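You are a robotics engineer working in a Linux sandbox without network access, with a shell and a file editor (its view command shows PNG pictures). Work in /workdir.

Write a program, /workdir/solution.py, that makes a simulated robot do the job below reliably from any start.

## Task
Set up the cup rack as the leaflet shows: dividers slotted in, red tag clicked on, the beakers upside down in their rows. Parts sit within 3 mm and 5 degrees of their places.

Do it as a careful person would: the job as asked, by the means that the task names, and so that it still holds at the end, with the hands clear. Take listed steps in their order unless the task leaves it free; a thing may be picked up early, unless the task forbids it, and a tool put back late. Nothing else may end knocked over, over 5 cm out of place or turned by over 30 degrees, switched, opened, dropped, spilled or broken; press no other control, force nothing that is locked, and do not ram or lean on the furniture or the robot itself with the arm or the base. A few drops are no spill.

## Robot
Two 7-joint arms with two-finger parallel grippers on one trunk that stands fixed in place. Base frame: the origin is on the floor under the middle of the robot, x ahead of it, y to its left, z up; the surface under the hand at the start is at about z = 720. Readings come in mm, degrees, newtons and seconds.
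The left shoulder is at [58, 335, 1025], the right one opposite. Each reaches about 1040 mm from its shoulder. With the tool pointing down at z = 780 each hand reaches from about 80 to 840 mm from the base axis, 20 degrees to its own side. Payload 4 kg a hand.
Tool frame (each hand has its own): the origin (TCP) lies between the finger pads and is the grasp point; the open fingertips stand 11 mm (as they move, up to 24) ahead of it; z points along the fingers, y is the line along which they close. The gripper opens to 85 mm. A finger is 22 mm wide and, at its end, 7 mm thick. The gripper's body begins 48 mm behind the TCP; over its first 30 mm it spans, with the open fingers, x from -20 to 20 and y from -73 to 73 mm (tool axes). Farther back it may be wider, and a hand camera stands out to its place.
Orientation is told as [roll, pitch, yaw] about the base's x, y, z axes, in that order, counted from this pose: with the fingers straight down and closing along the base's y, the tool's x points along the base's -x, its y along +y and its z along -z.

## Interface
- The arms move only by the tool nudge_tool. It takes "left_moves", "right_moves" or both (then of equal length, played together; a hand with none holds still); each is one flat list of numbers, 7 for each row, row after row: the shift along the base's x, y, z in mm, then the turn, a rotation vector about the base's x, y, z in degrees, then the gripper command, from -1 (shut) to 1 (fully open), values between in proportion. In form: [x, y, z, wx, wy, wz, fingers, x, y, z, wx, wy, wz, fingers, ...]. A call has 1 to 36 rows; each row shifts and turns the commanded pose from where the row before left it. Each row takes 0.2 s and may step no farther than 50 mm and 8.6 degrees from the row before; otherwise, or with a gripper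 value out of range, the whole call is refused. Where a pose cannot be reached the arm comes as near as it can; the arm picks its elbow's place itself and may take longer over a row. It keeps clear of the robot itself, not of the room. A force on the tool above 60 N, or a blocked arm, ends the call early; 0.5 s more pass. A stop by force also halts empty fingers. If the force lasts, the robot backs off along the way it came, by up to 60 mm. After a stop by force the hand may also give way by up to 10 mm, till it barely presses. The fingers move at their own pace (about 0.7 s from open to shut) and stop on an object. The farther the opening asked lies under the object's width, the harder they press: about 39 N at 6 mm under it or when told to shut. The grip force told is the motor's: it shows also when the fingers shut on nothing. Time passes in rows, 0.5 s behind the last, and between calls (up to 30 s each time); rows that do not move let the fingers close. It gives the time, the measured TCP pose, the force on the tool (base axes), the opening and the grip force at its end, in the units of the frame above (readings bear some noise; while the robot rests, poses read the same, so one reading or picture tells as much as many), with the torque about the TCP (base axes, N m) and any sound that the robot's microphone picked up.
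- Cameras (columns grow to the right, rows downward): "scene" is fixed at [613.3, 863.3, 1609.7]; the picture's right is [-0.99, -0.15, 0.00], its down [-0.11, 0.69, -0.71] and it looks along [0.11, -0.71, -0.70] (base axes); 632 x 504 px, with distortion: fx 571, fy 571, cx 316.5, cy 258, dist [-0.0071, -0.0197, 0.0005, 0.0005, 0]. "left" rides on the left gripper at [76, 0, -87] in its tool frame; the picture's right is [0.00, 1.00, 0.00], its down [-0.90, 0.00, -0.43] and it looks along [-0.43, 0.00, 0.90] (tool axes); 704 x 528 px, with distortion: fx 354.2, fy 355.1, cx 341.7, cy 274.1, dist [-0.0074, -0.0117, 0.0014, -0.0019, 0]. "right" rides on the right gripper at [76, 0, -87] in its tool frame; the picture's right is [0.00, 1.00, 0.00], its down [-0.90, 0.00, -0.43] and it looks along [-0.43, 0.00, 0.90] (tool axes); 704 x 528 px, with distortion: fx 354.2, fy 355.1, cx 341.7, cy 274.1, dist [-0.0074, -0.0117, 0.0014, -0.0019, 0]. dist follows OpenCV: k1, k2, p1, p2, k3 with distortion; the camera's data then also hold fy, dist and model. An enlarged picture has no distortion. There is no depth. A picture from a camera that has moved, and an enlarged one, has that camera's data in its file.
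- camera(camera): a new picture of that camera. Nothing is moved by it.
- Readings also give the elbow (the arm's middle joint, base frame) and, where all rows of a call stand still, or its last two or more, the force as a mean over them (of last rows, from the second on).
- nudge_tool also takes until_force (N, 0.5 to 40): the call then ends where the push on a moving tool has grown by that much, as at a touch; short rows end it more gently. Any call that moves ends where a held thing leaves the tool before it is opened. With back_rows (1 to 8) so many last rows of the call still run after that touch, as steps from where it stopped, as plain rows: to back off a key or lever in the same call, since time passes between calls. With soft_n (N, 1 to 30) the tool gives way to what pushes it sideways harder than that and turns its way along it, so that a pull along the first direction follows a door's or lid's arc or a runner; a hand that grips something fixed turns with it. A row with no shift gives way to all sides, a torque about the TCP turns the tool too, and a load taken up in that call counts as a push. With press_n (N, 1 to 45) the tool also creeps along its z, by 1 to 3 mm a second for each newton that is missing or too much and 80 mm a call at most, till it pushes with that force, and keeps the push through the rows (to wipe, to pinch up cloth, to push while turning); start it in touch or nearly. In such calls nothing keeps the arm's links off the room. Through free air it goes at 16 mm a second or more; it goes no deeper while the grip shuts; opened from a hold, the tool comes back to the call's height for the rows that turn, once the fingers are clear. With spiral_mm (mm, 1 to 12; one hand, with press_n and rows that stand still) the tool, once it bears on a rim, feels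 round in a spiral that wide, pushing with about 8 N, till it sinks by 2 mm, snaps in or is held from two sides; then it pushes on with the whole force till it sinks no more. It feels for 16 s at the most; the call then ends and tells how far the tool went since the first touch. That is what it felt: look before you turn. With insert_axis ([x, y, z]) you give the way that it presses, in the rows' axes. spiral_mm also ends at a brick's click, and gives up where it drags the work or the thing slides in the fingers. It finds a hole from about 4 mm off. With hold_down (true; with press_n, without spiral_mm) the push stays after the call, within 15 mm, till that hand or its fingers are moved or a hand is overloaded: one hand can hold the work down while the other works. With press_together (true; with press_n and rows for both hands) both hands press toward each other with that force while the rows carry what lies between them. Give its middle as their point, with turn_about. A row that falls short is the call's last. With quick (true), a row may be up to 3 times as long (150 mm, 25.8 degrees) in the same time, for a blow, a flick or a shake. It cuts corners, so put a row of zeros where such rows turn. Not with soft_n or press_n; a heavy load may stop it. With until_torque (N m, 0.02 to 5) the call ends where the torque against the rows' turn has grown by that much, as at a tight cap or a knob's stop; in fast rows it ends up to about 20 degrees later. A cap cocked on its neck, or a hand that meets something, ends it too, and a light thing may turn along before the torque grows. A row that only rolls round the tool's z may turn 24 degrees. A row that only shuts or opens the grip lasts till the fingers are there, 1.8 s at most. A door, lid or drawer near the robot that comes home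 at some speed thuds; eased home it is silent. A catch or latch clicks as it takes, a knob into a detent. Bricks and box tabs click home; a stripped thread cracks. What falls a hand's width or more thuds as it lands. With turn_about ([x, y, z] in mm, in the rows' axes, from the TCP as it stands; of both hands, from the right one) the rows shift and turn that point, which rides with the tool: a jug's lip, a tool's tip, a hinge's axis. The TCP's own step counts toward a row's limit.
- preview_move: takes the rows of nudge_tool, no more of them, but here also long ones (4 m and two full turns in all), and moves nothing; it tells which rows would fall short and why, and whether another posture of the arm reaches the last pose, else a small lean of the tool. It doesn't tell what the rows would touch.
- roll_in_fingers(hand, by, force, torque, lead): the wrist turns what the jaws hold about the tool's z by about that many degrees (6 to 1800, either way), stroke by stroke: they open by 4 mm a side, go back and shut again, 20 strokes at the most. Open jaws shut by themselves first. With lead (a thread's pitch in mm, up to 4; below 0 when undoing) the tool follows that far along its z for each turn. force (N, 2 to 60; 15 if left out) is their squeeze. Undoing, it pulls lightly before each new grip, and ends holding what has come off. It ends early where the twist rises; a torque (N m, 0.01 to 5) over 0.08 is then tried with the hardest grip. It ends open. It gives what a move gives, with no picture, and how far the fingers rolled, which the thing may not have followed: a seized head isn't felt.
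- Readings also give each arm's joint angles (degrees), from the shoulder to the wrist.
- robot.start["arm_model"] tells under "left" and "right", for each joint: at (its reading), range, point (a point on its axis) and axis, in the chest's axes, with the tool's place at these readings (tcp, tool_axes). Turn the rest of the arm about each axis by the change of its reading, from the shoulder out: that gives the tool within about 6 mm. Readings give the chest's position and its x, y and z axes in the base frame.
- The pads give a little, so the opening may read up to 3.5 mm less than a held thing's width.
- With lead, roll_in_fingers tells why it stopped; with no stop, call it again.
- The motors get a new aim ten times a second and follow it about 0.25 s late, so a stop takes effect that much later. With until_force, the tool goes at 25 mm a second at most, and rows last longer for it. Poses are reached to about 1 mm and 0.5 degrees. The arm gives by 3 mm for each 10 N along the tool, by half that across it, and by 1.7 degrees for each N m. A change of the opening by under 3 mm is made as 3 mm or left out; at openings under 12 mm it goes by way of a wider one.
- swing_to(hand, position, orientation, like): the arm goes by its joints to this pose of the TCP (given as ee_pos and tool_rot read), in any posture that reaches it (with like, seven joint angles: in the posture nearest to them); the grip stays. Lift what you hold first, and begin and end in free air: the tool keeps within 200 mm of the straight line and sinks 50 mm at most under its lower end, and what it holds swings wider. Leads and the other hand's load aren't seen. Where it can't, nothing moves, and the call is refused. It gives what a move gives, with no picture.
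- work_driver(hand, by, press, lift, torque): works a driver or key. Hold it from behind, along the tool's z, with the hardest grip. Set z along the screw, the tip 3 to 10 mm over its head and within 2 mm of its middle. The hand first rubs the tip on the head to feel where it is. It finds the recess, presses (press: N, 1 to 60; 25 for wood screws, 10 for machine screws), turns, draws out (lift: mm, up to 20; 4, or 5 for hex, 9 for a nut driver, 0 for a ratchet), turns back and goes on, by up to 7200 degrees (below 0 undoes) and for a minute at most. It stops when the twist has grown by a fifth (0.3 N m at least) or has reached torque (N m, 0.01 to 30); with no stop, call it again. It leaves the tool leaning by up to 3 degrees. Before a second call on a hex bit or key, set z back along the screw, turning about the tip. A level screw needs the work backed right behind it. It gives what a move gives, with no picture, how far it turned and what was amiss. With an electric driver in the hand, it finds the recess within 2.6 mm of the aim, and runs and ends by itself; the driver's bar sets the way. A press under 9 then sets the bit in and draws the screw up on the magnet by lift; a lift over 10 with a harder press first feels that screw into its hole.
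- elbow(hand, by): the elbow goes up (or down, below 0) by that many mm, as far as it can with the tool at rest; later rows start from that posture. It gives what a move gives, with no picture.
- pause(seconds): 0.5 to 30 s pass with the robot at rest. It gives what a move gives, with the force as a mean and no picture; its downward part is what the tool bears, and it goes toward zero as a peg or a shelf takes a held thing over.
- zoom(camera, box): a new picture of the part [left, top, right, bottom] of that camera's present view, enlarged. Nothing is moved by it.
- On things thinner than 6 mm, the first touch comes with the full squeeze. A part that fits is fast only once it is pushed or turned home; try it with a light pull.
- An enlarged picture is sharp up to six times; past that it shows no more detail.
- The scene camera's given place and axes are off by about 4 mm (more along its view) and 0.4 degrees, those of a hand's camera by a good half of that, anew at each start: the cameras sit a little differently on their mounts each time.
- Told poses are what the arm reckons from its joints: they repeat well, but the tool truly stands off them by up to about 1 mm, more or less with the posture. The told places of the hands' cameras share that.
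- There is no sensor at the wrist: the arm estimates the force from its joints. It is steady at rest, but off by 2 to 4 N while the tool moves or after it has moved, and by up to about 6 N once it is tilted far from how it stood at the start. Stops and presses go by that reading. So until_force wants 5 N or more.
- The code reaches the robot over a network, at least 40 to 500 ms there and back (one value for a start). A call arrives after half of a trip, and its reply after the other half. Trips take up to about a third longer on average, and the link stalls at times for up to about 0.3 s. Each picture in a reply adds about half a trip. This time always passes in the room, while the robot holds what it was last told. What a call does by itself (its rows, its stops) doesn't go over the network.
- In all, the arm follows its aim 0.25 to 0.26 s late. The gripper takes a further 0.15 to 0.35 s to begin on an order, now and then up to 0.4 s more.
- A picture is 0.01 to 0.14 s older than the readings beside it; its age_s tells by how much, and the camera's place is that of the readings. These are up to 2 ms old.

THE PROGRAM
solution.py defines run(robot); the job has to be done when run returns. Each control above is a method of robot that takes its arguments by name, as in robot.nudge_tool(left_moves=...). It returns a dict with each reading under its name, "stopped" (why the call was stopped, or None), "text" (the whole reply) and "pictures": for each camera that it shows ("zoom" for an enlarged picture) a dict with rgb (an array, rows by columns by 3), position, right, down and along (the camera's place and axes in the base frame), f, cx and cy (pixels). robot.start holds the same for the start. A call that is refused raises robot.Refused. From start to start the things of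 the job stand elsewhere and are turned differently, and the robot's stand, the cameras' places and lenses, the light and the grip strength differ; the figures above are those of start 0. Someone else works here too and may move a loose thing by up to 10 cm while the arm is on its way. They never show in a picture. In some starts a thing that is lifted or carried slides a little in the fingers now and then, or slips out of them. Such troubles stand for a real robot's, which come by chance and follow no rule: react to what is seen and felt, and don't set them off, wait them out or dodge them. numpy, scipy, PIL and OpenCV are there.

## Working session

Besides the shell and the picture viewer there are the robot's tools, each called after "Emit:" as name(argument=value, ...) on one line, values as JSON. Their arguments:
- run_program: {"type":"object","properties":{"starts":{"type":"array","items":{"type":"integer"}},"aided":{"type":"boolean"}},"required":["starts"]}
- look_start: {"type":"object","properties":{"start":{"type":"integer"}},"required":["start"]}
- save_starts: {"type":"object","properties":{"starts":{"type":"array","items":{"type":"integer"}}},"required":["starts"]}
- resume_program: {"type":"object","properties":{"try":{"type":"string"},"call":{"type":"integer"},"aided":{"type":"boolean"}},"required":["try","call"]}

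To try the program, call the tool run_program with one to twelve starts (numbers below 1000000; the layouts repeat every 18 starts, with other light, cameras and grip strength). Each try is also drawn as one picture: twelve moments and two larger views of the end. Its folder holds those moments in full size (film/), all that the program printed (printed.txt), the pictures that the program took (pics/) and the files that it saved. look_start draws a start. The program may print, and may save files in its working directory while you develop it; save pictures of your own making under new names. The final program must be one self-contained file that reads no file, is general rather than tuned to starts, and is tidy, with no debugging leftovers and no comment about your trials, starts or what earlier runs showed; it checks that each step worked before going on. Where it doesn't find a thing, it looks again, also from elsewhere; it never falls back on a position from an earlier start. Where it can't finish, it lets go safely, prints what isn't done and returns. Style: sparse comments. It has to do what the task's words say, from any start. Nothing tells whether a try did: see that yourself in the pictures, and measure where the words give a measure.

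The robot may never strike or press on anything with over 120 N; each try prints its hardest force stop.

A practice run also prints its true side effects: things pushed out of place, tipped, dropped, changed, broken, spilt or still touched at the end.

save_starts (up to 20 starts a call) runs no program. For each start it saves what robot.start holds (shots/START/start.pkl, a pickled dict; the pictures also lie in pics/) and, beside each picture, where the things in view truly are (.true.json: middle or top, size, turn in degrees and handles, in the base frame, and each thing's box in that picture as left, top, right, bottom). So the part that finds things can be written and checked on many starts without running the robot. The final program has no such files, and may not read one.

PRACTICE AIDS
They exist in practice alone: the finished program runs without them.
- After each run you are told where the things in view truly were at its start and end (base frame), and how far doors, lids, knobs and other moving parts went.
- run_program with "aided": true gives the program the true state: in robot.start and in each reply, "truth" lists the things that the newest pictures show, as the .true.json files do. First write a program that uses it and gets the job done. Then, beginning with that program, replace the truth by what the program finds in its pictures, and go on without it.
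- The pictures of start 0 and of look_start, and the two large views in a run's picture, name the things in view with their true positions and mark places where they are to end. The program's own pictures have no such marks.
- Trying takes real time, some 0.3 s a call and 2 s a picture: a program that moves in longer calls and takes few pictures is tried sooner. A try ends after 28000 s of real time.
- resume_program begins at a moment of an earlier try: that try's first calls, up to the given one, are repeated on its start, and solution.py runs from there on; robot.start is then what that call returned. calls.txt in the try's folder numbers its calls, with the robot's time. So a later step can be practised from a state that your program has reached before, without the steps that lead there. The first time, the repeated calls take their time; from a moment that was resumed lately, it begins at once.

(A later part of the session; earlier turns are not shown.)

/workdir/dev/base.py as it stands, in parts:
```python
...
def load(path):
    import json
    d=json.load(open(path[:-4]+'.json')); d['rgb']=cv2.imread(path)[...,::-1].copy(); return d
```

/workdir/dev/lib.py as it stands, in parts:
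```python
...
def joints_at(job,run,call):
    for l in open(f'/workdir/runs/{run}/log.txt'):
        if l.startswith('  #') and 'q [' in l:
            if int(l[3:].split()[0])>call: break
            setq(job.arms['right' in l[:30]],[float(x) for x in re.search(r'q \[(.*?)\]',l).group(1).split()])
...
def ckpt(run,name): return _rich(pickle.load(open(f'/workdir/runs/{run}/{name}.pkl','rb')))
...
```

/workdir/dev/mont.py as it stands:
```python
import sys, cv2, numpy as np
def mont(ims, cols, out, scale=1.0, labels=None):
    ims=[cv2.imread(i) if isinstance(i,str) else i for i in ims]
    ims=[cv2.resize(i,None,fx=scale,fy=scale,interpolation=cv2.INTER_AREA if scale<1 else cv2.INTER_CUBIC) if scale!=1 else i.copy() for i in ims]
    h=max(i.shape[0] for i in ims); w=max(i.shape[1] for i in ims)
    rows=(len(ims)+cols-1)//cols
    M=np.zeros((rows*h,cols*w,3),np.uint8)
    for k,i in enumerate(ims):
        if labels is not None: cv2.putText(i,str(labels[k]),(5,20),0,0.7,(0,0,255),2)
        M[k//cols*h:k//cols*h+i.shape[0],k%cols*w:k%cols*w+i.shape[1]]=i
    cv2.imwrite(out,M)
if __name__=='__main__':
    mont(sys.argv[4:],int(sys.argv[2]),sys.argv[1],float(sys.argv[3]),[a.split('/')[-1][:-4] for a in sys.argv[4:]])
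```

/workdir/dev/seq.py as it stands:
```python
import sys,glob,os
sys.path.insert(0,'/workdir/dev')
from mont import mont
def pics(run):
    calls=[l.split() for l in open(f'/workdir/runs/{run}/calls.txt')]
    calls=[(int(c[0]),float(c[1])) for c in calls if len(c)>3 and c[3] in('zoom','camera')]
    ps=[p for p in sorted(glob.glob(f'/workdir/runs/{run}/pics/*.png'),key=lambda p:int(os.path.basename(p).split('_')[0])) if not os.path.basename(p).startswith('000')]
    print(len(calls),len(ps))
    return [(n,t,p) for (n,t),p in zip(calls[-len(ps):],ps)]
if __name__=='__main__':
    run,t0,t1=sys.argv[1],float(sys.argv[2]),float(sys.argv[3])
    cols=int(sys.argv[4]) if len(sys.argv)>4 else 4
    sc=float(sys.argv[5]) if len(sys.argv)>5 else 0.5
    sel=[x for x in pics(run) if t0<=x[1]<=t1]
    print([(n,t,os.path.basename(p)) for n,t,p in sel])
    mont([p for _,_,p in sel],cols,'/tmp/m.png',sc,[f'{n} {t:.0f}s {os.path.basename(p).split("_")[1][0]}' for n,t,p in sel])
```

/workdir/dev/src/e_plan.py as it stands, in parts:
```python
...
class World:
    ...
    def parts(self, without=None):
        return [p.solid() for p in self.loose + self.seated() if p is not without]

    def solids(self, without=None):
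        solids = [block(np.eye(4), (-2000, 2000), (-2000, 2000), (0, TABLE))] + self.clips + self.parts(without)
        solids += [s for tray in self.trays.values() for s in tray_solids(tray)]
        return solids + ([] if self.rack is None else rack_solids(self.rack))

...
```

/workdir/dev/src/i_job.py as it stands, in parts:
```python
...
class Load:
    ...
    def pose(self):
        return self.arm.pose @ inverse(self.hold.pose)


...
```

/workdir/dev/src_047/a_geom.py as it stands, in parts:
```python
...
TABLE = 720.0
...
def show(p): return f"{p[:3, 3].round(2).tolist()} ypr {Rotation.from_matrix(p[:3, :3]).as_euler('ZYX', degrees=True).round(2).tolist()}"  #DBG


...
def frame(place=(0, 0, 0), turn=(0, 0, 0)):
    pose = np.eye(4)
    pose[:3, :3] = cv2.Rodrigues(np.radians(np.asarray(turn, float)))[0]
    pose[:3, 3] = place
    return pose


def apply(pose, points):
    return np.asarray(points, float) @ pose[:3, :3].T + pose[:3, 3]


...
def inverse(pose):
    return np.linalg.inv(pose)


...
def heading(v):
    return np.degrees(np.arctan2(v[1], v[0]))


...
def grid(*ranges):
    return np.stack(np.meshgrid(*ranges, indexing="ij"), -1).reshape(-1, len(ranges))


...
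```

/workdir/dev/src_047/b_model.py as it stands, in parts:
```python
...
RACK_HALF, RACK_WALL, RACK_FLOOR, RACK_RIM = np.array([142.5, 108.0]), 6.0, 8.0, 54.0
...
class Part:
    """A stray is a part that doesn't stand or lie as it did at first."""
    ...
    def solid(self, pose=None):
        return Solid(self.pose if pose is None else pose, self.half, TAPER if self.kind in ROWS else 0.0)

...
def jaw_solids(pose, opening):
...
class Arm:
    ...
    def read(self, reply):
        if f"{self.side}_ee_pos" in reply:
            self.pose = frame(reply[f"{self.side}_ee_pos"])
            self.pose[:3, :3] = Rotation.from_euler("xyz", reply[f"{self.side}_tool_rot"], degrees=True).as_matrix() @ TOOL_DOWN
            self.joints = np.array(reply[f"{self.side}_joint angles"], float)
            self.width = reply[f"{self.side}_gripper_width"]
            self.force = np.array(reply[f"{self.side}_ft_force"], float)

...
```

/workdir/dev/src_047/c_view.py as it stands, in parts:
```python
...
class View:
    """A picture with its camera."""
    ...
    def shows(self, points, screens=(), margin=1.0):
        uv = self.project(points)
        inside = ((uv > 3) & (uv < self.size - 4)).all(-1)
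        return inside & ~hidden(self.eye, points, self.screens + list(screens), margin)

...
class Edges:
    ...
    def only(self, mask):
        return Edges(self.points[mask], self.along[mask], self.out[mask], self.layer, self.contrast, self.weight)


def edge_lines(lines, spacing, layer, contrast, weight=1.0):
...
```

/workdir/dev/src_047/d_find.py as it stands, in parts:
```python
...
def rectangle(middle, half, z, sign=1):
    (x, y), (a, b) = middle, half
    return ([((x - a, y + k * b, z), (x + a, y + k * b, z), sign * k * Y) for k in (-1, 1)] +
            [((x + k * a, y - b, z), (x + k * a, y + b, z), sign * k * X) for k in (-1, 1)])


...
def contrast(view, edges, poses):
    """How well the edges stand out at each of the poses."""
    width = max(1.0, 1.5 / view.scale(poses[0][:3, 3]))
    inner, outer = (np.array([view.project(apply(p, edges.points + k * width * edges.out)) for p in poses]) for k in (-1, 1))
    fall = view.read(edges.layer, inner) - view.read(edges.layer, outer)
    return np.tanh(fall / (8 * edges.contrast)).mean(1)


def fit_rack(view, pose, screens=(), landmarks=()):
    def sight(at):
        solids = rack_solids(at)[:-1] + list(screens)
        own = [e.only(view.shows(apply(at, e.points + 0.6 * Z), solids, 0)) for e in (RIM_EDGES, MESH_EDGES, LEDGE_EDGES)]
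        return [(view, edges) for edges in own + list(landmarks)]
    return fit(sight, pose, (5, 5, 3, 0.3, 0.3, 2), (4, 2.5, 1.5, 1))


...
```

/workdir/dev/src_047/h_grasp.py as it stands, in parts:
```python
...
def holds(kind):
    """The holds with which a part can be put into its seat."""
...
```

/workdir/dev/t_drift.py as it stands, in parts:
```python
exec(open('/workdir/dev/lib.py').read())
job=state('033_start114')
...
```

```bash
cd /workdir && cat > /tmp/t.py <<'E'
exec(open('/workdir/dev/lib.py').read())
from seq import pics
run='050_start402'
job=ckpt(run,'state_008'); job.world.rack=frame((712.97,-6.61,718.49),(0,0,-86.94))
print([a.camera_error for a in job.arms])
P={n:p for n,t,p in pics(run)}
joints_at(job,run,18)
pic=load(P[19]); arm=job.arms[1]; left=job.arms[0]; left.width=3
view=View(pic,arm.pose[:3,:3]@arm.camera_error,jaw_solids(arm.pose,85)+left.solids())
held=Part('long',left.pose@inverse(holds('long')[9].pose)); print(show(holds('long')[9].pose),show(held.pose))
rack=job.world.rack; screens=job.world.parts()+[held.solid()]
level = frame((*rack[:2, 3], TABLE), heading(rack[:3, 0]) * Z)
G=grid(range(-6,7,3),range(-6,7,3),[0])
poses, shares = zip(*(fit_rack(view, level @ frame(shift), screens) for shift in G))
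sides=[edge_lines([a,b],4,'log',1.0) for a,b in zip(rectangle((0, 0), RACK_HALF, RACK_RIM), rectangle((0, 0), RACK_HALF - RACK_WALL, RACK_RIM, -1))]
cs=[]
for e in sides:
    e=e.only(view.shows(apply(level,e.points),screens,0)); print(len(e.points))
    cs.append(contrast(view,e,poses) if len(e.points)>10 else np.zeros(len(poses)))
for g,p,s,c in zip(G,poses,shares,np.array(cs).T): print(g,p[:3,3].round(1),round(s,3),[round(x,2) for x in c.tolist()])
E
python3 /tmp/t.py
```

```text
[array([-1.4,  0.1, -4.3]), array([-2.1,  1.3,  1. ])]
41 41
[-10.35, 0.0, 22.85] ypr [0.0, -25.0, 180.0] [749.1, -2.04, 819.86] ypr [-86.65, -0.3, 0.06]
33
0
43
54
[-6 -6  0] [706.2  -4.7 721.3] 0.812 [0.08, 0.0, 0.91, 0.98]
[-6 -3  0] [706.2  -4.7 721.3] 0.823 [0.07, 0.0, 0.91, 0.98]
[-6  0  0] [717.7  -1.4 716.4] 0.224 [0.98, 0.0, 0.97, -0.32]
[-6  3  0] [717.2  -4.  721.2] 0.789 [0.97, 0.0, 0.97, 0.92]
[-6  6  0] [717.   -4.2 721.3] 0.871 [0.98, 0.0, 0.96, 0.93]
[-3 -6  0] [706.3  -5.  721.3] 0.849 [0.07, 0.0, 0.94, 0.98]
[-3 -3  0] [706.4  -5.  721.3] 0.853 [0.07, 0.0, 0.94, 0.98]
[-3  0  0] [711.5  -4.8 721.3] 0.309 [-0.38, 0.0, 0.98, 0.98]
[-3  3  0] [716.9  -4.3 721.3] 0.811 [0.98, 0.0, 0.95, 0.93]
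[-3  6  0] [717.4  -4.5 721.4] 0.88 [0.96, 0.0, 0.94, 0.93]
[ 0 -6  0] [706.3  -5.1 721.3] 0.847 [0.07, 0.0, 0.94, 0.98]
[ 0 -3  0] [706.4  -5.  721.3] 0.851 [0.06, 0.0, 0.94, 0.98]
[0 0 0] [711.   -4.6 721.3] 0.553 [-0.34, 0.0, 0.98, 0.98]
[0 3 0] [717.3  -4.5 721.4] 0.877 [0.97, 0.0, 0.95, 0.93]
[0 6 0] [717.4  -4.5 721.4] 0.886 [0.95, 0.0, 0.94, 0.93]
[ 3 -6  0] [706.3 -10.7 722.1] 0.109 [0.09, 0.0, -0.24, -0.47]
[ 3 -3  0] [706.2 -10.7 722.1] 0.123 [0.09, 0.0, -0.24, -0.47]
[3 0 0] [717.3  -9.6 720.5] 0.168 [0.98, 0.0, -0.21, -0.48]
[3 3 0] [717.5  -9.7 721. ] 0.147 [0.97, 0.0, -0.22, -0.5]
[3 6 0] [717.5 -10.2 722. ] 0.127 [0.96, 0.0, -0.21, -0.44]
[ 6 -6  0] [706.9 -16.4 720.7] 0.716 [0.03, 0.0, -0.17, 0.24]
[ 6 -3  0] [707.  -16.4 720.7] 0.714 [0.05, 0.0, -0.18, 0.24]
[6 0 0] [714.4 -14.1 721.4] 0.237 [0.79, 0.0, -0.17, 0.22]
[6 3 0] [718.2 -15.6 720.4] 0.713 [0.97, 0.0, -0.17, 0.2]
[6 6 0] [718.1 -15.4 721.1] 0.712 [0.96, 0.0, -0.18, 0.2]
```

```bash
cd /workdir && ls dev dev/src && wc -l dev/src/*.py && grep -n "def " dev/src/i_job.py
```

```text
dev:
a.png
acc.py
arr.sh
b.png
base.py
bias.py
build.py
cut.sh
e1.py
e2.py
e3.py
e4.py
ed.py
ins.py
lib.py
mont.py
mv.py
rect.py
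rep.py
rep2.py
seq.py
sim.py
slides.py
slips.py
solution_final_033.py
solution_final_035.py
solution_final_046.py
src
src_019
src_020
src_024
src_025
src_028
src_029
src_033
src_035
src_045
src_047
t1.py
t_alias.py
t_drift.py
t_ik.py
t_pad.py
t_tag.py
x_all.py
x_dbg.py
x_div.py
x_drop.py
x_survey.py
x_tag.py
x_tag2.py

dev/src:
a_geom.py
b_model.py
c_view.py
d_find.py
e_plan.py
f_body.py
g_survey.py
h_grasp.py
i_job.py
   137 dev/src/a_geom.py
   277 dev/src/b_model.py
   186 dev/src/c_view.py
   376 dev/src/d_find.py
   222 dev/src/e_plan.py
   160 dev/src/f_body.py
   210 dev/src/g_survey.py
   306 dev/src/h_grasp.py
   585 dev/src/i_job.py
  2459 total
21:    def held(self):
25:    def pose(self):
32:    def __init__(self, robot):
36:    def grip(self, arm, part, hold):
46:    def take(self, ways):
84:    def take_anyhow(self, part, goals):
89:    def drag(self, part):
102:    def hand_over(self, goals):
136:    def carry(self, goals, regrip):
163:    def lower(self, target, by, force, via=()):
172:    def feel_in(self, target):
179:    def release(self):
189:    def set_down(self, goal):
199:    def put_back(self):
218:    def lay_aside(self):
232:    def clear_hands(self):
246:    def refit_rack(self, view, screens=(), landmarks=()):
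267:    def side_view(self, arm, points, across):
272:        def drawback(eye):
289:    def rack_views(self, arm, part, both):
305:    def sight_held(self, wary):
332:    def press_home(self):
345:    def hover(self, pose):
350:    def feel_on(self, target, height, least):
357:    def insert_divider(self, goal):
362:        def tool(shift, over_rim, dip):
374:    def insert_tag(self, goal):
381:    def insert_beaker(self, goal):
391:    def goals(self, seat):
394:    def ways_to(self, seat, parts):
398:    def effort(self, seat, tag):
402:    def ready_tag(self, seat):
427:    def free(self, part):
436:    def candidates(self, seat):
445:    def fetch(self, seat, parts):
458:    def fill(self, seat, parts):
486:    def confirm(self, seat, views):
501:    def survey_rack(self):
511:    def recover(self, seat):
525:    def complete(self, seat):
544:    def assemble(self):
562:    def withdraw(self):
568:def run(robot):
```

```bash
cd /workdir && cat dev/src/i_job.py | head -420
```

```text
# ---------------------------------------------------------------- handling parts

# Expected errors along and about a part's own axes: as it is held, and as it sits in the rack.
HELD = {**dict.fromkeys(DIVIDERS, (6, 0.7, 6, 0.2, 5, 0.3)), **dict.fromkeys(ROWS, (4, 4, 2, 0, 0, 0)), "tag": (1, 3, 3, 8, 0.5, 0.5)}
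SEATED = {**dict.fromkeys(DIVIDERS, (0.2, 0.5, 4, 0.5, 2, 0.2)), **dict.fromkeys(ROWS, (4, 4, 0.5, 0, 0, 0)), "tag": (2, 2, 3, 2, 2, 2)}
DOWN = [0.0, 0.0, -1.0]


@dataclass(eq=False)
class Load:
    """A part in the fingers; unless it was a stray, with its former pose and the tool's poses from there."""
    arm: Arm
    part: Part
    hold: Hold
    origin: np.ndarray = None
    path: list = None

    @property
    def held(self):
        return self.arm.width > self.arm.opening + 1.5

    @property
    def pose(self):
        return self.arm.pose @ inverse(self.hold.pose)


class Hands(Survey):
    """Takes, carries and lets go of parts."""

    def __init__(self, robot):
        super().__init__(robot)
        self.load, self.rng = None, np.random.default_rng(0)

    def grip(self, arm, part, hold):
        """Goes the last bit to the part and closes on it."""
        grasp = frame(arm.lag()) @ part.pose @ hold.pose @ frame(1.2 * part.stray * Z)
        self.reach(arm, [grasp], SLOW, until_force=8)
        self.move(arm, [grasp], opening=hold.squeeze)
        if not -min(6, 0.6 * hold.width) < arm.width - hold.width < min(2.5 + 3 * part.stray, 0.75 * hold.width):
            raise Trouble("the fingers did not close on it")
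        self.load = Load(arm, part, replace(hold, pose=inverse(part.pose) @ arm.pose, width=arm.width))
        arm.hanging = overhang(part, hold)

    def take(self, ways):
        """Picks a part up and brings it over its goal; gives that goal, or None if no way is open."""
        way = ways and self.approach(ways, ways[0].about[2].opening)
        if not way:
            return None
        world, arm, (part, goal, hold) = self.world, way.arm, way.about
        if part.stray or clearance(sweep(held_skin(part, hold), way.poses[1:]), self.other(arm).solids()).min() < 60:
            self.rest(self.other(arm), way.beads)
        freedom = (4, 4, 2, 0, 0, 0) if part.kind in ROWS and not part.stray else STANDING
        view, screens = self.view(arm), world.solids(part)[1:]
        pose, share = fit_part([view], part, freedom, (6, 4, 2), screens, level=True)
        log("take", part.kind, arm.side, f"cost {way.cost:.1f}", show(part.pose), "->", show(pose), f"share {share:.2f}", "hold", show(hold.pose), hold.width)  #DBG
        self.mark(part.kind, part.place)
        if share > 0.55:
            part.pose = pose
        elif not (part.stray and coloured(view, part, screens)):
            world.loose.remove(part)
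            self.stands = [spot for spot in self.stands if not close_to(spot, [part.place], 10)]
            raise Trouble("it is not where it was taken to be")
        grasp = part.pose @ hold.pose
        world.tried.append(grasp)
        self.reach(arm, [backed(grasp, 30)], opening=hold.opening)
        self.grip(arm, part, hold)
        rise = 0 if almost_there(part, goal) else headroom(world, part, hold, way.poses[2:5])
        path = [raised(pose, rise) for pose in way.poses[2:5]]
        path[0] = frame((grasp - way.poses[1])[:3, 3] * [1, 1, 0]) @ path[0]
        world.loose.remove(part)
        if not part.stray:
            self.load.origin, self.load.path = part.pose, path
            if part.kind in DIVIDERS and not self.in_rack(part.place):
                world.clips += clip_solids(part.pose)
        log("  gripped at", self.clock)  #DBG
        self.reach(arm, [raised(grasp, min(50 if part.stray else 15, path[0][2, 3] - grasp[2, 3]))], SLOW, until_force=25)
        world.tried.pop()
        self.reach(arm, path[:1], LADEN)
        self.reach(arm, path[1:], LADEN)
        return goal

    def take_anyhow(self, part, goals):
        """Takes a part with whatever hold there is."""
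        choices = list(any_holds(part, self.world.solids(part), self.world.parts(part)))
        return self.take(transfers(self.world, self.arms, part, goals, choices))

    def drag(self, part):
        """Draws a part into the open."""
        way = self.approach(drags(self.world, self.arms, part), 0)
        if way is None:
            raise Trouble("no arm can get at it")
        arm, (_, touch, end) = way.arm, way.poses
        log("drag", show(touch), (end - touch)[:3, 3])  #DBG
        self.reach(arm, [raised(touch, 15)])
        self.move(arm, [raised(touch, -5)], SLOW, until_force=5)
        self.move(arm, [frame((end - touch)[:3, 3]) @ arm.aim], SLOW, press_n=7, insert_axis=DOWN)
        self.reach(arm, [raised(arm.aim, 40)], LADEN)
        self.mark(part.kind, part.place + (end - touch)[:3, 3])

    def hand_over(self, goals):
        """Passes the load to the other hand, unless it turns out to be upside down."""
        load, part = self.load, self.load.part
        giver, taker = load.arm, self.other(load.arm)
        self.rest(taker)
        pose, hold, lookout = meeting(self.world, giver, taker, part, load.hold, goals, self.rng)
        log("hand over", show(pose), show(hold.pose))  #DBG
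        for arm, tool in ((giver, pose @ load.hold.pose), (taker, lookout)):
            way = plan(self.world, [Way(arm, [tool])], self.arms, firm=True, swings=False)
            if way is None:
                raise Trouble("the hands can't meet")
            self.enter(way, FULL_OPENING if arm is taker else None)
        try:
            views = [self.view(giver), self.view(taker)]
            part.pose, share = fit_from_afar(lambda at: fit_part(views, replace(part, pose=at), part.freedom(5), (8, 5, 3), slack=2),
                                             load.pose, part.freedom(12), 0.8)
            log("  in the air", show(inverse(load.pose) @ part.pose), share)  #DBG
            if share < 0.35:
                raise Trouble("it is not in the fingers as it should be")
            load.hold.pose = inverse(part.pose) @ giver.pose
            if part.kind in DIVIDERS and upside_down(views, part, []):
                load.hold.pose = FLIP @ load.hold.pose
                return
            part.pose, _ = fit_part(views[1:], part, (2, 2, 2, 0, 0, 0), (4, 3))
            self.reach(taker, [part.pose @ hold.pose @ frame(-55 * Z)], LADEN, hold.opening + 12, until_force=8)
            self.grip(taker, part, hold)
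        finally:
            idle = self.other(self.load.arm)
            idle.hanging = 0.0
            self.move(idle, [idle.aim], opening=min(max(idle.width + 20, 30), FULL_OPENING))
            self.reach(idle, [idle.aim @ frame(-60 * Z)], (10, 2))
            self.move(idle, [idle.aim @ frame(-50 * Z)])
            self.rest(idle)

    def carry(self, goals, regrip):
        """Brings the load over one of the goals, from hand to hand as far as need be; gives that goal."""
        self.load.part.stray, self.load.path = True, None
        self.load.arm.hanging = overhang(self.load.part, self.load.hold)
        unable = []
        for attempt in range(6):
            try:
                if self.other(self.load.arm) in unable:
                    # That hand only holds it this time, so that the other gets its turn.
                    unable.clear()
                    self.hand_over([])
                elif regrip or attempt:
                    self.hand_over(goals)
            except Trouble as trouble:
                log("  hand over failed:", trouble)  #DBG
                if not self.load.held:
                    raise trouble
            arm, part, hold = self.load.arm, self.load.part, self.load.hold
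            cost_at = hold_costs(self.world, part)
            ways = [Way(arm, delivery(arm, part, goal, hold), cost_at(arm, raised(goal, 2), hold), goal) for goal in goals]
            way = self.approach([way for way in ways if way.cost < np.inf])
            if way:
                return way.about
            if (regrip or attempt) and (goals[0] @ hold.pose)[2, 2] < -0.5:
                unable.append(arm)
        raise Trouble("no arm can bring it there")

    def lower(self, target, by, force, via=()):
        """Lowers the held part towards a height over its target; gives the height at which it ends."""
        arm = self.load.arm
        last = via[-1] if via else arm.aim
        self.move(arm, [*via, raised(last, target[2, 3] + by - last[2, 3])], SLOW, until_force=force)
        if not self.load.held:
            raise Trouble("it left the fingers")
        return arm.pose[2, 3] - target[2, 3]

    def feel_in(self, target):
        """Feels for the slot under the part; gives the height at which it ends, infinite if it slid off to the side."""
        arm = self.load.arm
        self.move(arm, [arm.aim], press_n=12, spiral_mm=3, insert_axis=DOWN)
        miss = arm.pose[:3, 3] - target[:3, 3]
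        return miss[2] if np.linalg.norm(miss[:2]) < 5 else np.inf

    def release(self):
        arm, opening = self.load.arm, self.load.hold.opening
        push = arm.pose[2, 3] - arm.aim[2, 3]
        if push > 3:
            self.move(arm, [raised(arm.aim, push - 1.5)], SLOW)
        self.move(arm, [arm.aim], opening=opening)
        self.load, arm.hanging = None, 0.0
        self.reach(arm, [backed(arm.aim, 30)], (10, 2))
        self.reach(arm, [clear_of(arm, raised(arm.aim, 10), 0)])

    def set_down(self, goal):
        """Lets the held part go on the table or a tray."""
        arm, kind = self.load.arm, self.load.part.kind
        target = goal @ self.load.hold.pose
        self.reach(arm, [raised(target, arm.aim[2, 3] - target[2, 3]), raised(target, 25)], LADEN, until_force=10)
        if self.lower(target, -2, 7) > 8 and kind in DIVIDERS:
            self.feel_in(target)
        self.mark(kind, goal[:3, 3])
        self.release()

    def put_back(self):
        """Returns the load the way it came; a stray, or what can't be returned, is laid aside."""
        load, arm = self.load, self.load.arm
        path, load.path = load.path, None
        if load.held:
            self.rest(self.other(arm))
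        if load.held and path:
            passed = np.argmin([np.dot(apart(arm.aim, pose), (1, 3)) for pose in path])
            back = [raised(arm.aim, max(0, path[passed][2, 3] - arm.aim[2, 3])), *path[passed::-1]]
            if load.part.kind in DIVIDERS:
                # An end may hang low, since it can swing in the fingers.
                back = [clear_of(arm, pose, arm.hanging + 15) for pose in back] + back[-1:]
            self.reach(arm, back, LADEN)
            return self.set_down(load.origin)
        if load.held:
            self.lay_aside()
        self.mark(load.part.kind, load.pose[:3, 3] * [1, 1, 0] + (TABLE + 15) * Z)
        self.release()

    def lay_aside(self):
        """Lowers the load onto a tray, or a divider into the rack, where there is most room."""
        load, arm, world = self.load, self.load.arm, self.world
        arm.hanging = overhang(replace(load.part, stray=True), load.hold)
        spots = [store + [x, y, 0] for store in self.stores.values() for x, y in grid((-50, 0, 50), (-60, 0, 60))]
        spots += [world.rack[:3, 3] + 50 * Z] * (load.part.kind in DIVIDERS)
        ways = [Way(arm, [lifted(tool_pose(spot, heading(spot - arm.shoulder), 10), arm.hanging)], 300 / max(clearance(spot, world.parts()), 10))
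                for spot in spots]
        try:
            self.approach(ways)
        finally:
            if load.held:
                self.move(arm, [raised(arm.aim, TABLE - load.part.outskirts(load.pose)[:, 2].min())], SLOW, until_force=6)

    def clear_hands(self):
        """Puts back what is still held, and lifts the open hands."""
        if self.load:
            self.put_back()
        for arm in self.arms:
            arm.hanging = 0.0
            if lifted(arm.aim)[2, 3] > arm.aim[2, 3] + 1:
                self.move(arm, [arm.aim], opening=min(max(arm.opening, arm.width + 10), FULL_OPENING))
                self.reach(arm, [backed(arm.aim, 20), clear_of(arm, backed(arm.aim, 25), 0)], LADEN)


# ---------------------------------------------------------------- the job

class Job(Hands):
    def refit_rack(self, view, screens=(), landmarks=()):
        """The rack as this view shows it; its mesh and rim may mislead a single fit, so the dividers have a say."""
        screens, rack = self.world.parts() + list(screens), self.world.rack
        landmarks = [edges.only(view.shows(apply(rack, edges.points + 3 * Z), screens)) for edges in landmarks]
        level = frame((*rack[:2, 3], TABLE), heading(rack[:3, 0]) * Z)
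        fits, dividers = [], [seat for seat in self.world.seats if seat.filled and seat.kind in DIVIDERS]
        for shifts, lifts in ((range(-6, 7, 3), [0]), (range(-16, 17, 4), [0]), (range(-8, 9, 4), (-7, 7))):
            poses, shares = zip(*(fit_rack(view, level @ frame(shift), screens, landmarks) for shift in grid(shifts, shifts, lifts)))
            merits = np.array([share - 0.005 * apart(pose, level)[0] for pose, share in zip(poses, shares)])
            for seat in dividers:
                edges = outline(view, seat.kind, level @ seat.pose)
                edges = edges.only(view.shows(apply(level @ seat.pose, edges.points), screens, 0))
                if len(edges.points) > 20:
                    merits += 0.2 * contrast(view, edges, [pose @ seat.pose for pose in poses])
            fits.append(max(zip(merits, shares, poses), key=lambda f: f[0]))
            _, share, pose = max(fits, key=lambda f: f[0])
            if share > 0.65:
                break
        log("  rack", show(pose), f"share {share:.2f}")  #DBG
        return pose if share > 0.5 else None

    def side_view(self, arm, points, across):
        """Brings the other hand's camera to where it sees the points, roughly along `across`."""
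        other, target = self.other(arm), points.mean(0)
        screens = arm.solids() + self.world.solids()

        def drawback(eye):
            sight = unit(target - eye)
            return 10 * hidden(eye, points, screens, 2).mean() + 6 * (1 - abs(sight @ across)) + np.linalg.norm(target - eye) / 200

        ways = []
        for azimuth, slant, distance in itertools.product(range(0, 360, 15), (30, 45, 58, 70), (260, 350, 450, 600)):
            eye = target - distance * tool_pose(target, azimuth, slant)[:3, 2]
            poses = [aimed(eye, target, azimuth + turn) for turn in (-22, 0, 22)]
            poses = [p for p in poses if in_reach(other, [p]) and lifted(p)[2, 3] == p[2, 3]]
            ways += [Way(other, [p], cost) for cost in ([drawback(eye)] if poses else []) for p in poses]
        way = plan(self.world, ways, self.arms, firm=True, spare=np.vstack([arm.now, arm.now - 60 * Z]), swings=False)
        pixel = other.lens.project(local(other.pose, target))
        aiming = (abs(pixel / other.lens.size - [0.5, 0.35]) < 0.3).all()
        log("  side view", way and (way.poses[0][:3, 3], round(way.cost, 1)), "now", aiming, round(drawback(apply(other.pose, CAMERA)), 1))  #DBG
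        if way and not (aiming and drawback(apply(other.pose, CAMERA)) < way.cost):
            self.enter(way, FULL_OPENING)

    def rack_views(self, arm, part, both):
        """Views of a part near the rack, which is measured anew: the hand's own, and with `both` the other's."""
        world, views = self.world, [self.view(arm)]
        rack = self.refit_rack(views[0], [part.solid()], world.landmarks())
        if rack is None:
            raise Trouble("the rack is no longer where it was")
        world.rack = rack
        if both:
            points = part.outskirts()
            view = self.view(self.other(arm), np.vstack([points + 25 * Z, points - 50 * Z]))
            seen = self.refit_rack(view, [part.solid()], world.landmarks()) if view.shows(points).mean() > 0.25 else None
            if seen is not None:
                view.shift(rack @ inverse(seen))
                views.append(view)
        return views

    def sight_held(self, wary):
        """Measures how the part sits in the fingers, if `wary` a beaker's lean too; tells whether it is upright."""
        load, arm, part = self.load, self.load.arm, self.load.part
        part.pose, freedom, both = load.pose, np.array(HELD[part.kind]), wary or part.kind not in ROWS
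        if both:
            self.side_view(arm, part.outskirts(), arm.pose[:3, 1])
        views = self.rack_views(arm, part, both)
        if wary and part.kind in ROWS and load.held:
            pose, share = fit_lean(views, part, arm.pose[:3, 1])
            if share > 0.5 and pose[2, 2] < np.cos(np.radians(3.5)):
                load.hold.pose = inverse(pose) @ arm.pose
                return False
            views = views[:1]
        pose, share = fit_from_afar(lambda at: fit_part(views, replace(part, pose=at), freedom, (8, 5, 3, 1.5)), part.pose, 2 * freedom, 0.65)
        if part.kind not in ROWS and len(views) == 1:
            # One view tells little about the distance.
            sight = unit(part.place - views[0].eye)
            pose = frame((part.place - pose[:3, 3]) @ sight * sight) @ pose
        log("  held", show(inverse(part.pose) @ pose), f"share {share:.2f} views {len(views)}")  #DBG
        if share < 0.45 or not load.held:
            raise Trouble("it is not in the fingers as it should be")
        part.pose, load.hold.pose = pose, inverse(pose) @ arm.pose
        if part.kind in DIVIDERS and upside_down(views, part, arm.solids()):
            load.hold.pose = FLIP @ load.hold.pose
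            return False
        return True

    def press_home(self):
        """Pushes the tag harder and harder, giving way to the side, till it is heard to snap."""
        arm = self.load.arm
        start, idle = arm.aim, arm.force
        for _ in range(10):
            push = arm.force - idle
            reply = self.move(arm, [frame((*0.15 * push[:2], -3)) @ arm.aim], (1.5, 2))
            snapped = any(word in heard(reply) for word in ("snap", "click"))
            if snapped or reply["stopped"] or arm.force[2] - idle[2] > 50:
                break
        self.move(arm, [placed_at(start, arm.pose[:3, 3])], SLOW)
        return snapped

    def hover(self, pose):
        """Lines the tool up over the pose, and only then goes down to it."""
        arm = self.load.arm
        self.reach(arm, [raised(pose, max(0.0, arm.aim[2, 3] - pose[2, 3])), pose], LADEN)

    def feel_on(self, target, height, least):
        """Feels for the slot, twice at most, while the part rests higher than `least`."""
        for _ in range(2):
            height = self.feel_in(target) if least < height < np.inf else height
        log("  height", height)  #DBG
        return height

    def insert_divider(self, goal):
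        """One end goes in first and is drawn to its wall, so that the other can't catch on the rim."""
        arm, hold, half = self.load.arm, self.load.hold.pose, self.load.part.half
        far, rim, target = np.sign(hold[0, 0]), RACK_RIM - RACK_FLOOR, goal @ hold

        def tool(shift, over_rim, dip):
            edge = frame((far * shift, 0, rim + over_rim - half[2]), -far * np.degrees(dip / half[0]) * Y)
            return goal @ edge @ frame(half[2] * Z) @ hold

        over = tool(1.5, 14, 7)
        self.hover(over)
        trim = self.settle(arm, over)
        # Once level, it goes to and fro, so that neither end rubs on the way down.
        steps = [(1.5, 0, 7), (-3, 0, 7), (-2, -8, 0), (0.7, -8, 0), (0.7, -9, 0), (-1, -10, 0)]
        height = self.lower(target, -2, 8, [trim @ tool(*step) for step in steps])
        return self.feel_on(target, height, rim - 8) <= 8 and self.lower(target, -8, 18) < 7

    def insert_tag(self, goal):
        arm, target = self.load.arm, goal @ self.load.hold.pose
        over = raised(target, min(arm.aim[2, 3] - target[2, 3], 25))
        self.hover(over)
        self.settle(arm, over)
        return self.feel_on(target, self.lower(target, -2, 8), 8) <= 8 and self.press_home()

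    def insert_beaker(self, goal):
        arm = self.load.arm
        target = frame(-arm.drift) @ goal @ self.load.hold.pose
        height = arm.aim[2, 3] - target[2, 3]
        self.hover(raised(target, min(height, 52)))
        if height > 10 and self.lower(target, 6, 8) > 15:
            return False
        self.settle(arm, target)
        return self.lower(target, -3, 7) < 15

    def goals(self, seat):
        return [self.world.rack @ seat.pose @ turn for turn in alike(seat.kind)]

    def ways_to(self, seat, parts):
        goals = [(0.0, goal) for goal in self.goals(seat)]
        return [way for part in parts for way in transfers(self.world, self.arms, part, goals, holds(seat.kind))]

    def effort(self, seat, tag):
        way = None if tag.stray else plan(self.world, self.ways_to(seat, [tag]), self.arms)
        return way.cost if way else np.inf

    def ready_tag(self, seat):
        """Finds the tag, and lays it otherwise if it can't well be brought onto the tongue as it lies."""
        world = self.world
        for tries_left in (3, 2, 1, 0):
            world.loose = [p for p in world.loose if p.kind != "tag"]
            tag = self.find("tag")
            if tag is None:
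                raise Absence("it was not found")
            effort = self.effort(seat, tag)
            log("effort", effort)  #DBG
            if effort < 10 or not tries_left:
                return
            world.loose.remove(tag)
            spots = [np.array([x, y, TABLE + 6]) for x, y, _ in apply(world.rack, grid((-90, -20, 25), [-150], [0]))]
            spots = [tag.place] * (not tag.stray) + [p for p in spots if clearance(p + 10 * Z, world.solids()[1:]) > 12]
            poses = [frame(spot, (heading(world.rack[:3, 0]) + turn) * Z) @ frame(turn=90 * X) for spot in spots for turn in range(0, 360, 30)]
            efforts = [self.effort(seat, Part("tag", pose)) for pose in poses]
            world.loose.append(tag)
            log("efforts", np.reshape(efforts, (-1, 12)))  #DBG
```

```bash
cd /workdir && sed -n 420,600p dev/src/i_job.py
```

```text
            log("efforts", np.reshape(efforts, (-1, 12)))  #DBG
            goals = [(efforts[k], poses[k] @ turn) for k in np.argsort(efforts)[:10] if efforts[k] < effort - 2 for turn in alike("tag")]
            if not goals:
                return
            goal = self.take_anyhow(tag, goals)
            self.drag(tag) if goal is None else self.set_down(goal)

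    def free(self, part):
        """Makes room round a part that can't be gripped."""
        standing = [p for p in self.loose(ROWS) if not p.stray and close_to(p.place, [part.place], 100)]
        if part.kind in ROWS and standing:
            nearest = min(standing, key=lambda p: np.linalg.norm(p.place - part.place))
            self.fill(next(s for s in self.world.seats if s.kind == nearest.kind and not s.filled), [nearest])
        else:
            self.drag(part)

    def candidates(self, seat):
        """The parts that may go into the seat; those that are in the way or astray come first."""
        if seat.kind == "tag":
            self.ready_tag(seat)
        parts = sorted(self.loose([seat.kind]), key=lambda p: np.linalg.norm(local(self.world.rack @ seat.pose, p.place)))
        if not parts:
            raise Absence("it was not found")
        return [p for p in parts if self.in_rack(p.place)][:1] or [p for p in parts if p.stray] or parts

    def fetch(self, seat, parts):
        """Brings one of the parts over the seat; gives the pose that it is to have there."""
        goal = self.take(self.ways_to(seat, parts))
        if goal is not None:
            return goal
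        if seat.kind == "tag":
            raise Trouble("no arm can bring it there")
        parts[0].stray = True
        if all(self.take_anyhow(part, [(0.0, part.pose)]) is None for part in parts if part.stray):
            self.free(parts[0])
            raise Trouble("it had to be freed first")
        return self.carry(self.goals(seat), regrip=True)

    def fill(self, seat, parts):
        world = self.world
        inside = inverse(world.rack) @ self.fetch(seat, parts)
        wary = self.load.part.stray
        insert = self.insert_beaker if seat.kind in ROWS else self.insert_divider if seat.kind in DIVIDERS else self.insert_tag
        for _ in range(4):
            arm, part, over = self.load.arm, self.load.part, self.load.arm.aim
            part.stray, arm.hanging = False, 2 * part.half[2]
            upright = self.sight_held(wary)
            target = world.rack @ inside @ self.load.hold.pose
            if not upright or seat.kind in DIVIDERS and not in_reach(arm, [raised(target, over[2, 3] - target[2, 3])], 4):
                inside = inverse(world.rack) @ self.carry(self.goals(seat), regrip=False)
            elif insert(world.rack @ inside):
                break
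            else:
                self.reach(arm, [raised(arm.aim, over[2, 3] - arm.aim[2, 3])], (10, 2))
                wary = True
        else:
            raise Trouble("it does not go in")
        self.release()
        self.mark(seat.kind, apply(world.rack, inside[:3, 3]))
        views = self.rack_views(arm, Part(seat.kind, world.rack @ inside), seat.kind not in ROWS)
        if not self.confirm(seat, views):
            raise Trouble("it is not to be seen in its place")
        if seat.kind in ROWS:
            # A hand misses in much the same way each time.
            arm.drift += 0.3 * np.clip(world.rack[:3, :3] @ (seat.seen - seat.pose[:3, 3]), -2, 2) * [1, 1, 0]

    def confirm(self, seat, views):
        """Tells whether the views show the seat's part there; a beaker that stands too far off is loose again."""
        part = Part(seat.kind, self.world.rack @ seat.pose)
        seat.filled = False
        pose, share = fit_part(views, part, SEATED[seat.kind], (6, 4, 2), [] if seat.kind in ROWS else self.world.solids())
        log("seated", seat.name, show(inverse(part.pose) @ pose), f"share {share:.2f}")  #DBG
        there = share > 0.5 and (part.outskirts(pose) - part.outskirts())[:, 2].max() < 6
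        seat.seen = local(self.world.rack, pose[:3, 3]) if there and seat.kind in ROWS else None
        if seat.seen is not None and not close_to(pose[:3, 3], [part.place], seat.play):
            self.world.loose.append(Part(seat.kind, pose))
            seat.play = min(seat.play + 0.15, 2.6)
        else:
            seat.filled = there
        return there

    def survey_rack(self):
        """A view of the rack from above, in which it is measured anew."""
        view = self.look_down(self.world.rack[:3, 3] + 50 * Z)
        rack = view and self.refit_rack(view)
        if rack is None:
            return self.locate_rack(self.world.rack[:3, 3])
        self.world.rack = rack
        self.note_patches(view)
        return view

    def recover(self, seat):
        """Frees the hands and takes stock of the rack and of the parts that are due."""
        self.clear_hands()
        self.world.loose = [p for p in self.world.loose if not self.in_rack(p.place) and p.kind != "tag"]
        view = self.survey_rack()
        if seat.kind == "tag":
            return
        kinds = ROWS if seat.kind in ROWS else DIVIDERS
        self.note(self.look_down(self.stores[kinds]), kinds)
        self.note(view, kinds)
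        for kind in sorted(kinds, key=lambda k: k != seat.kind):
            while self.missing([kind]) > 0 and self.find(kind):
                pass

    def complete(self, seat):
        """Fills the seat, taking stock anew after whatever goes wrong."""
        troubled, patience = False, 14
        troubled = not seat.filled and globals().pop("RECOVER", False)  #DBG
        while patience > 0 and not seat.filled:
            try:
                if troubled:
                    self.recover(seat)
                self.fill(seat, self.candidates(seat))
                troubled, patience = False, patience - 1
            except Exception as trouble:
                print(f"{seat.name}: {trouble}")
                if not isinstance(trouble, Trouble): import traceback; log(traceback.format_exc()); print("Traceback")  #DBG
                log(f"TROUBLE {seat.name}: {trouble}")  #DBG
                checkpoint(self, "trouble")  #DBG
                troubled, patience = True, patience - getattr(trouble, "weight", 1)
        if not seat.filled:
            raise Trouble(f"the {seat.name} could not be put in")

    def assemble(self):
        """Fills the seats in their order, and in the end sets right the beakers that were nudged."""
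        for seat in self.world.seats:
            if not seat.filled: checkpoint(self)  #DBG
            self.complete(seat)
            if globals().get("UNTIL") == seat.name: return  #DBG
        checkpoint(self)  #DBG
        for _ in range(3):
            view = self.survey_rack()
            beakers = [s for s in self.world.seats if s.filled and s.kind in ROWS]
            for seat in beakers:
                if view.shows(apply(self.world.rack @ seat.pose, ring_edges(seat.kind).points)).mean() > 0.5:
                    self.confirm(seat, [view])
            if all(seat.filled for seat in beakers):
                return
            for seat in beakers:
                self.complete(seat)

    def withdraw(self):
        self.clear_hands()
        for arm in self.arms:
            self.rest(arm)


def run(robot):
    job = Job(robot)  #FINAL
    job = begin(robot)  #DBG
    try:
        if job.world.rack is None:  #DBG
            job.take_stock()  #DBG
        job.take_stock()  #FINAL
        job.assemble()
        audit(job)  #DBG
    except Exception as trouble:
        print(f"stopped: {trouble}")
        import traceback; log(traceback.format_exc()); print("Traceback")  #DBG
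    try:
        job.withdraw()
    except Trouble as trouble:
        print(f"the hands may not be clear: {trouble}")
    undone = [seat.name for seat in job.world.seats if not seat.filled]
    print("not done: " + ", ".join(undone) if undone else "the rack is set up")
```

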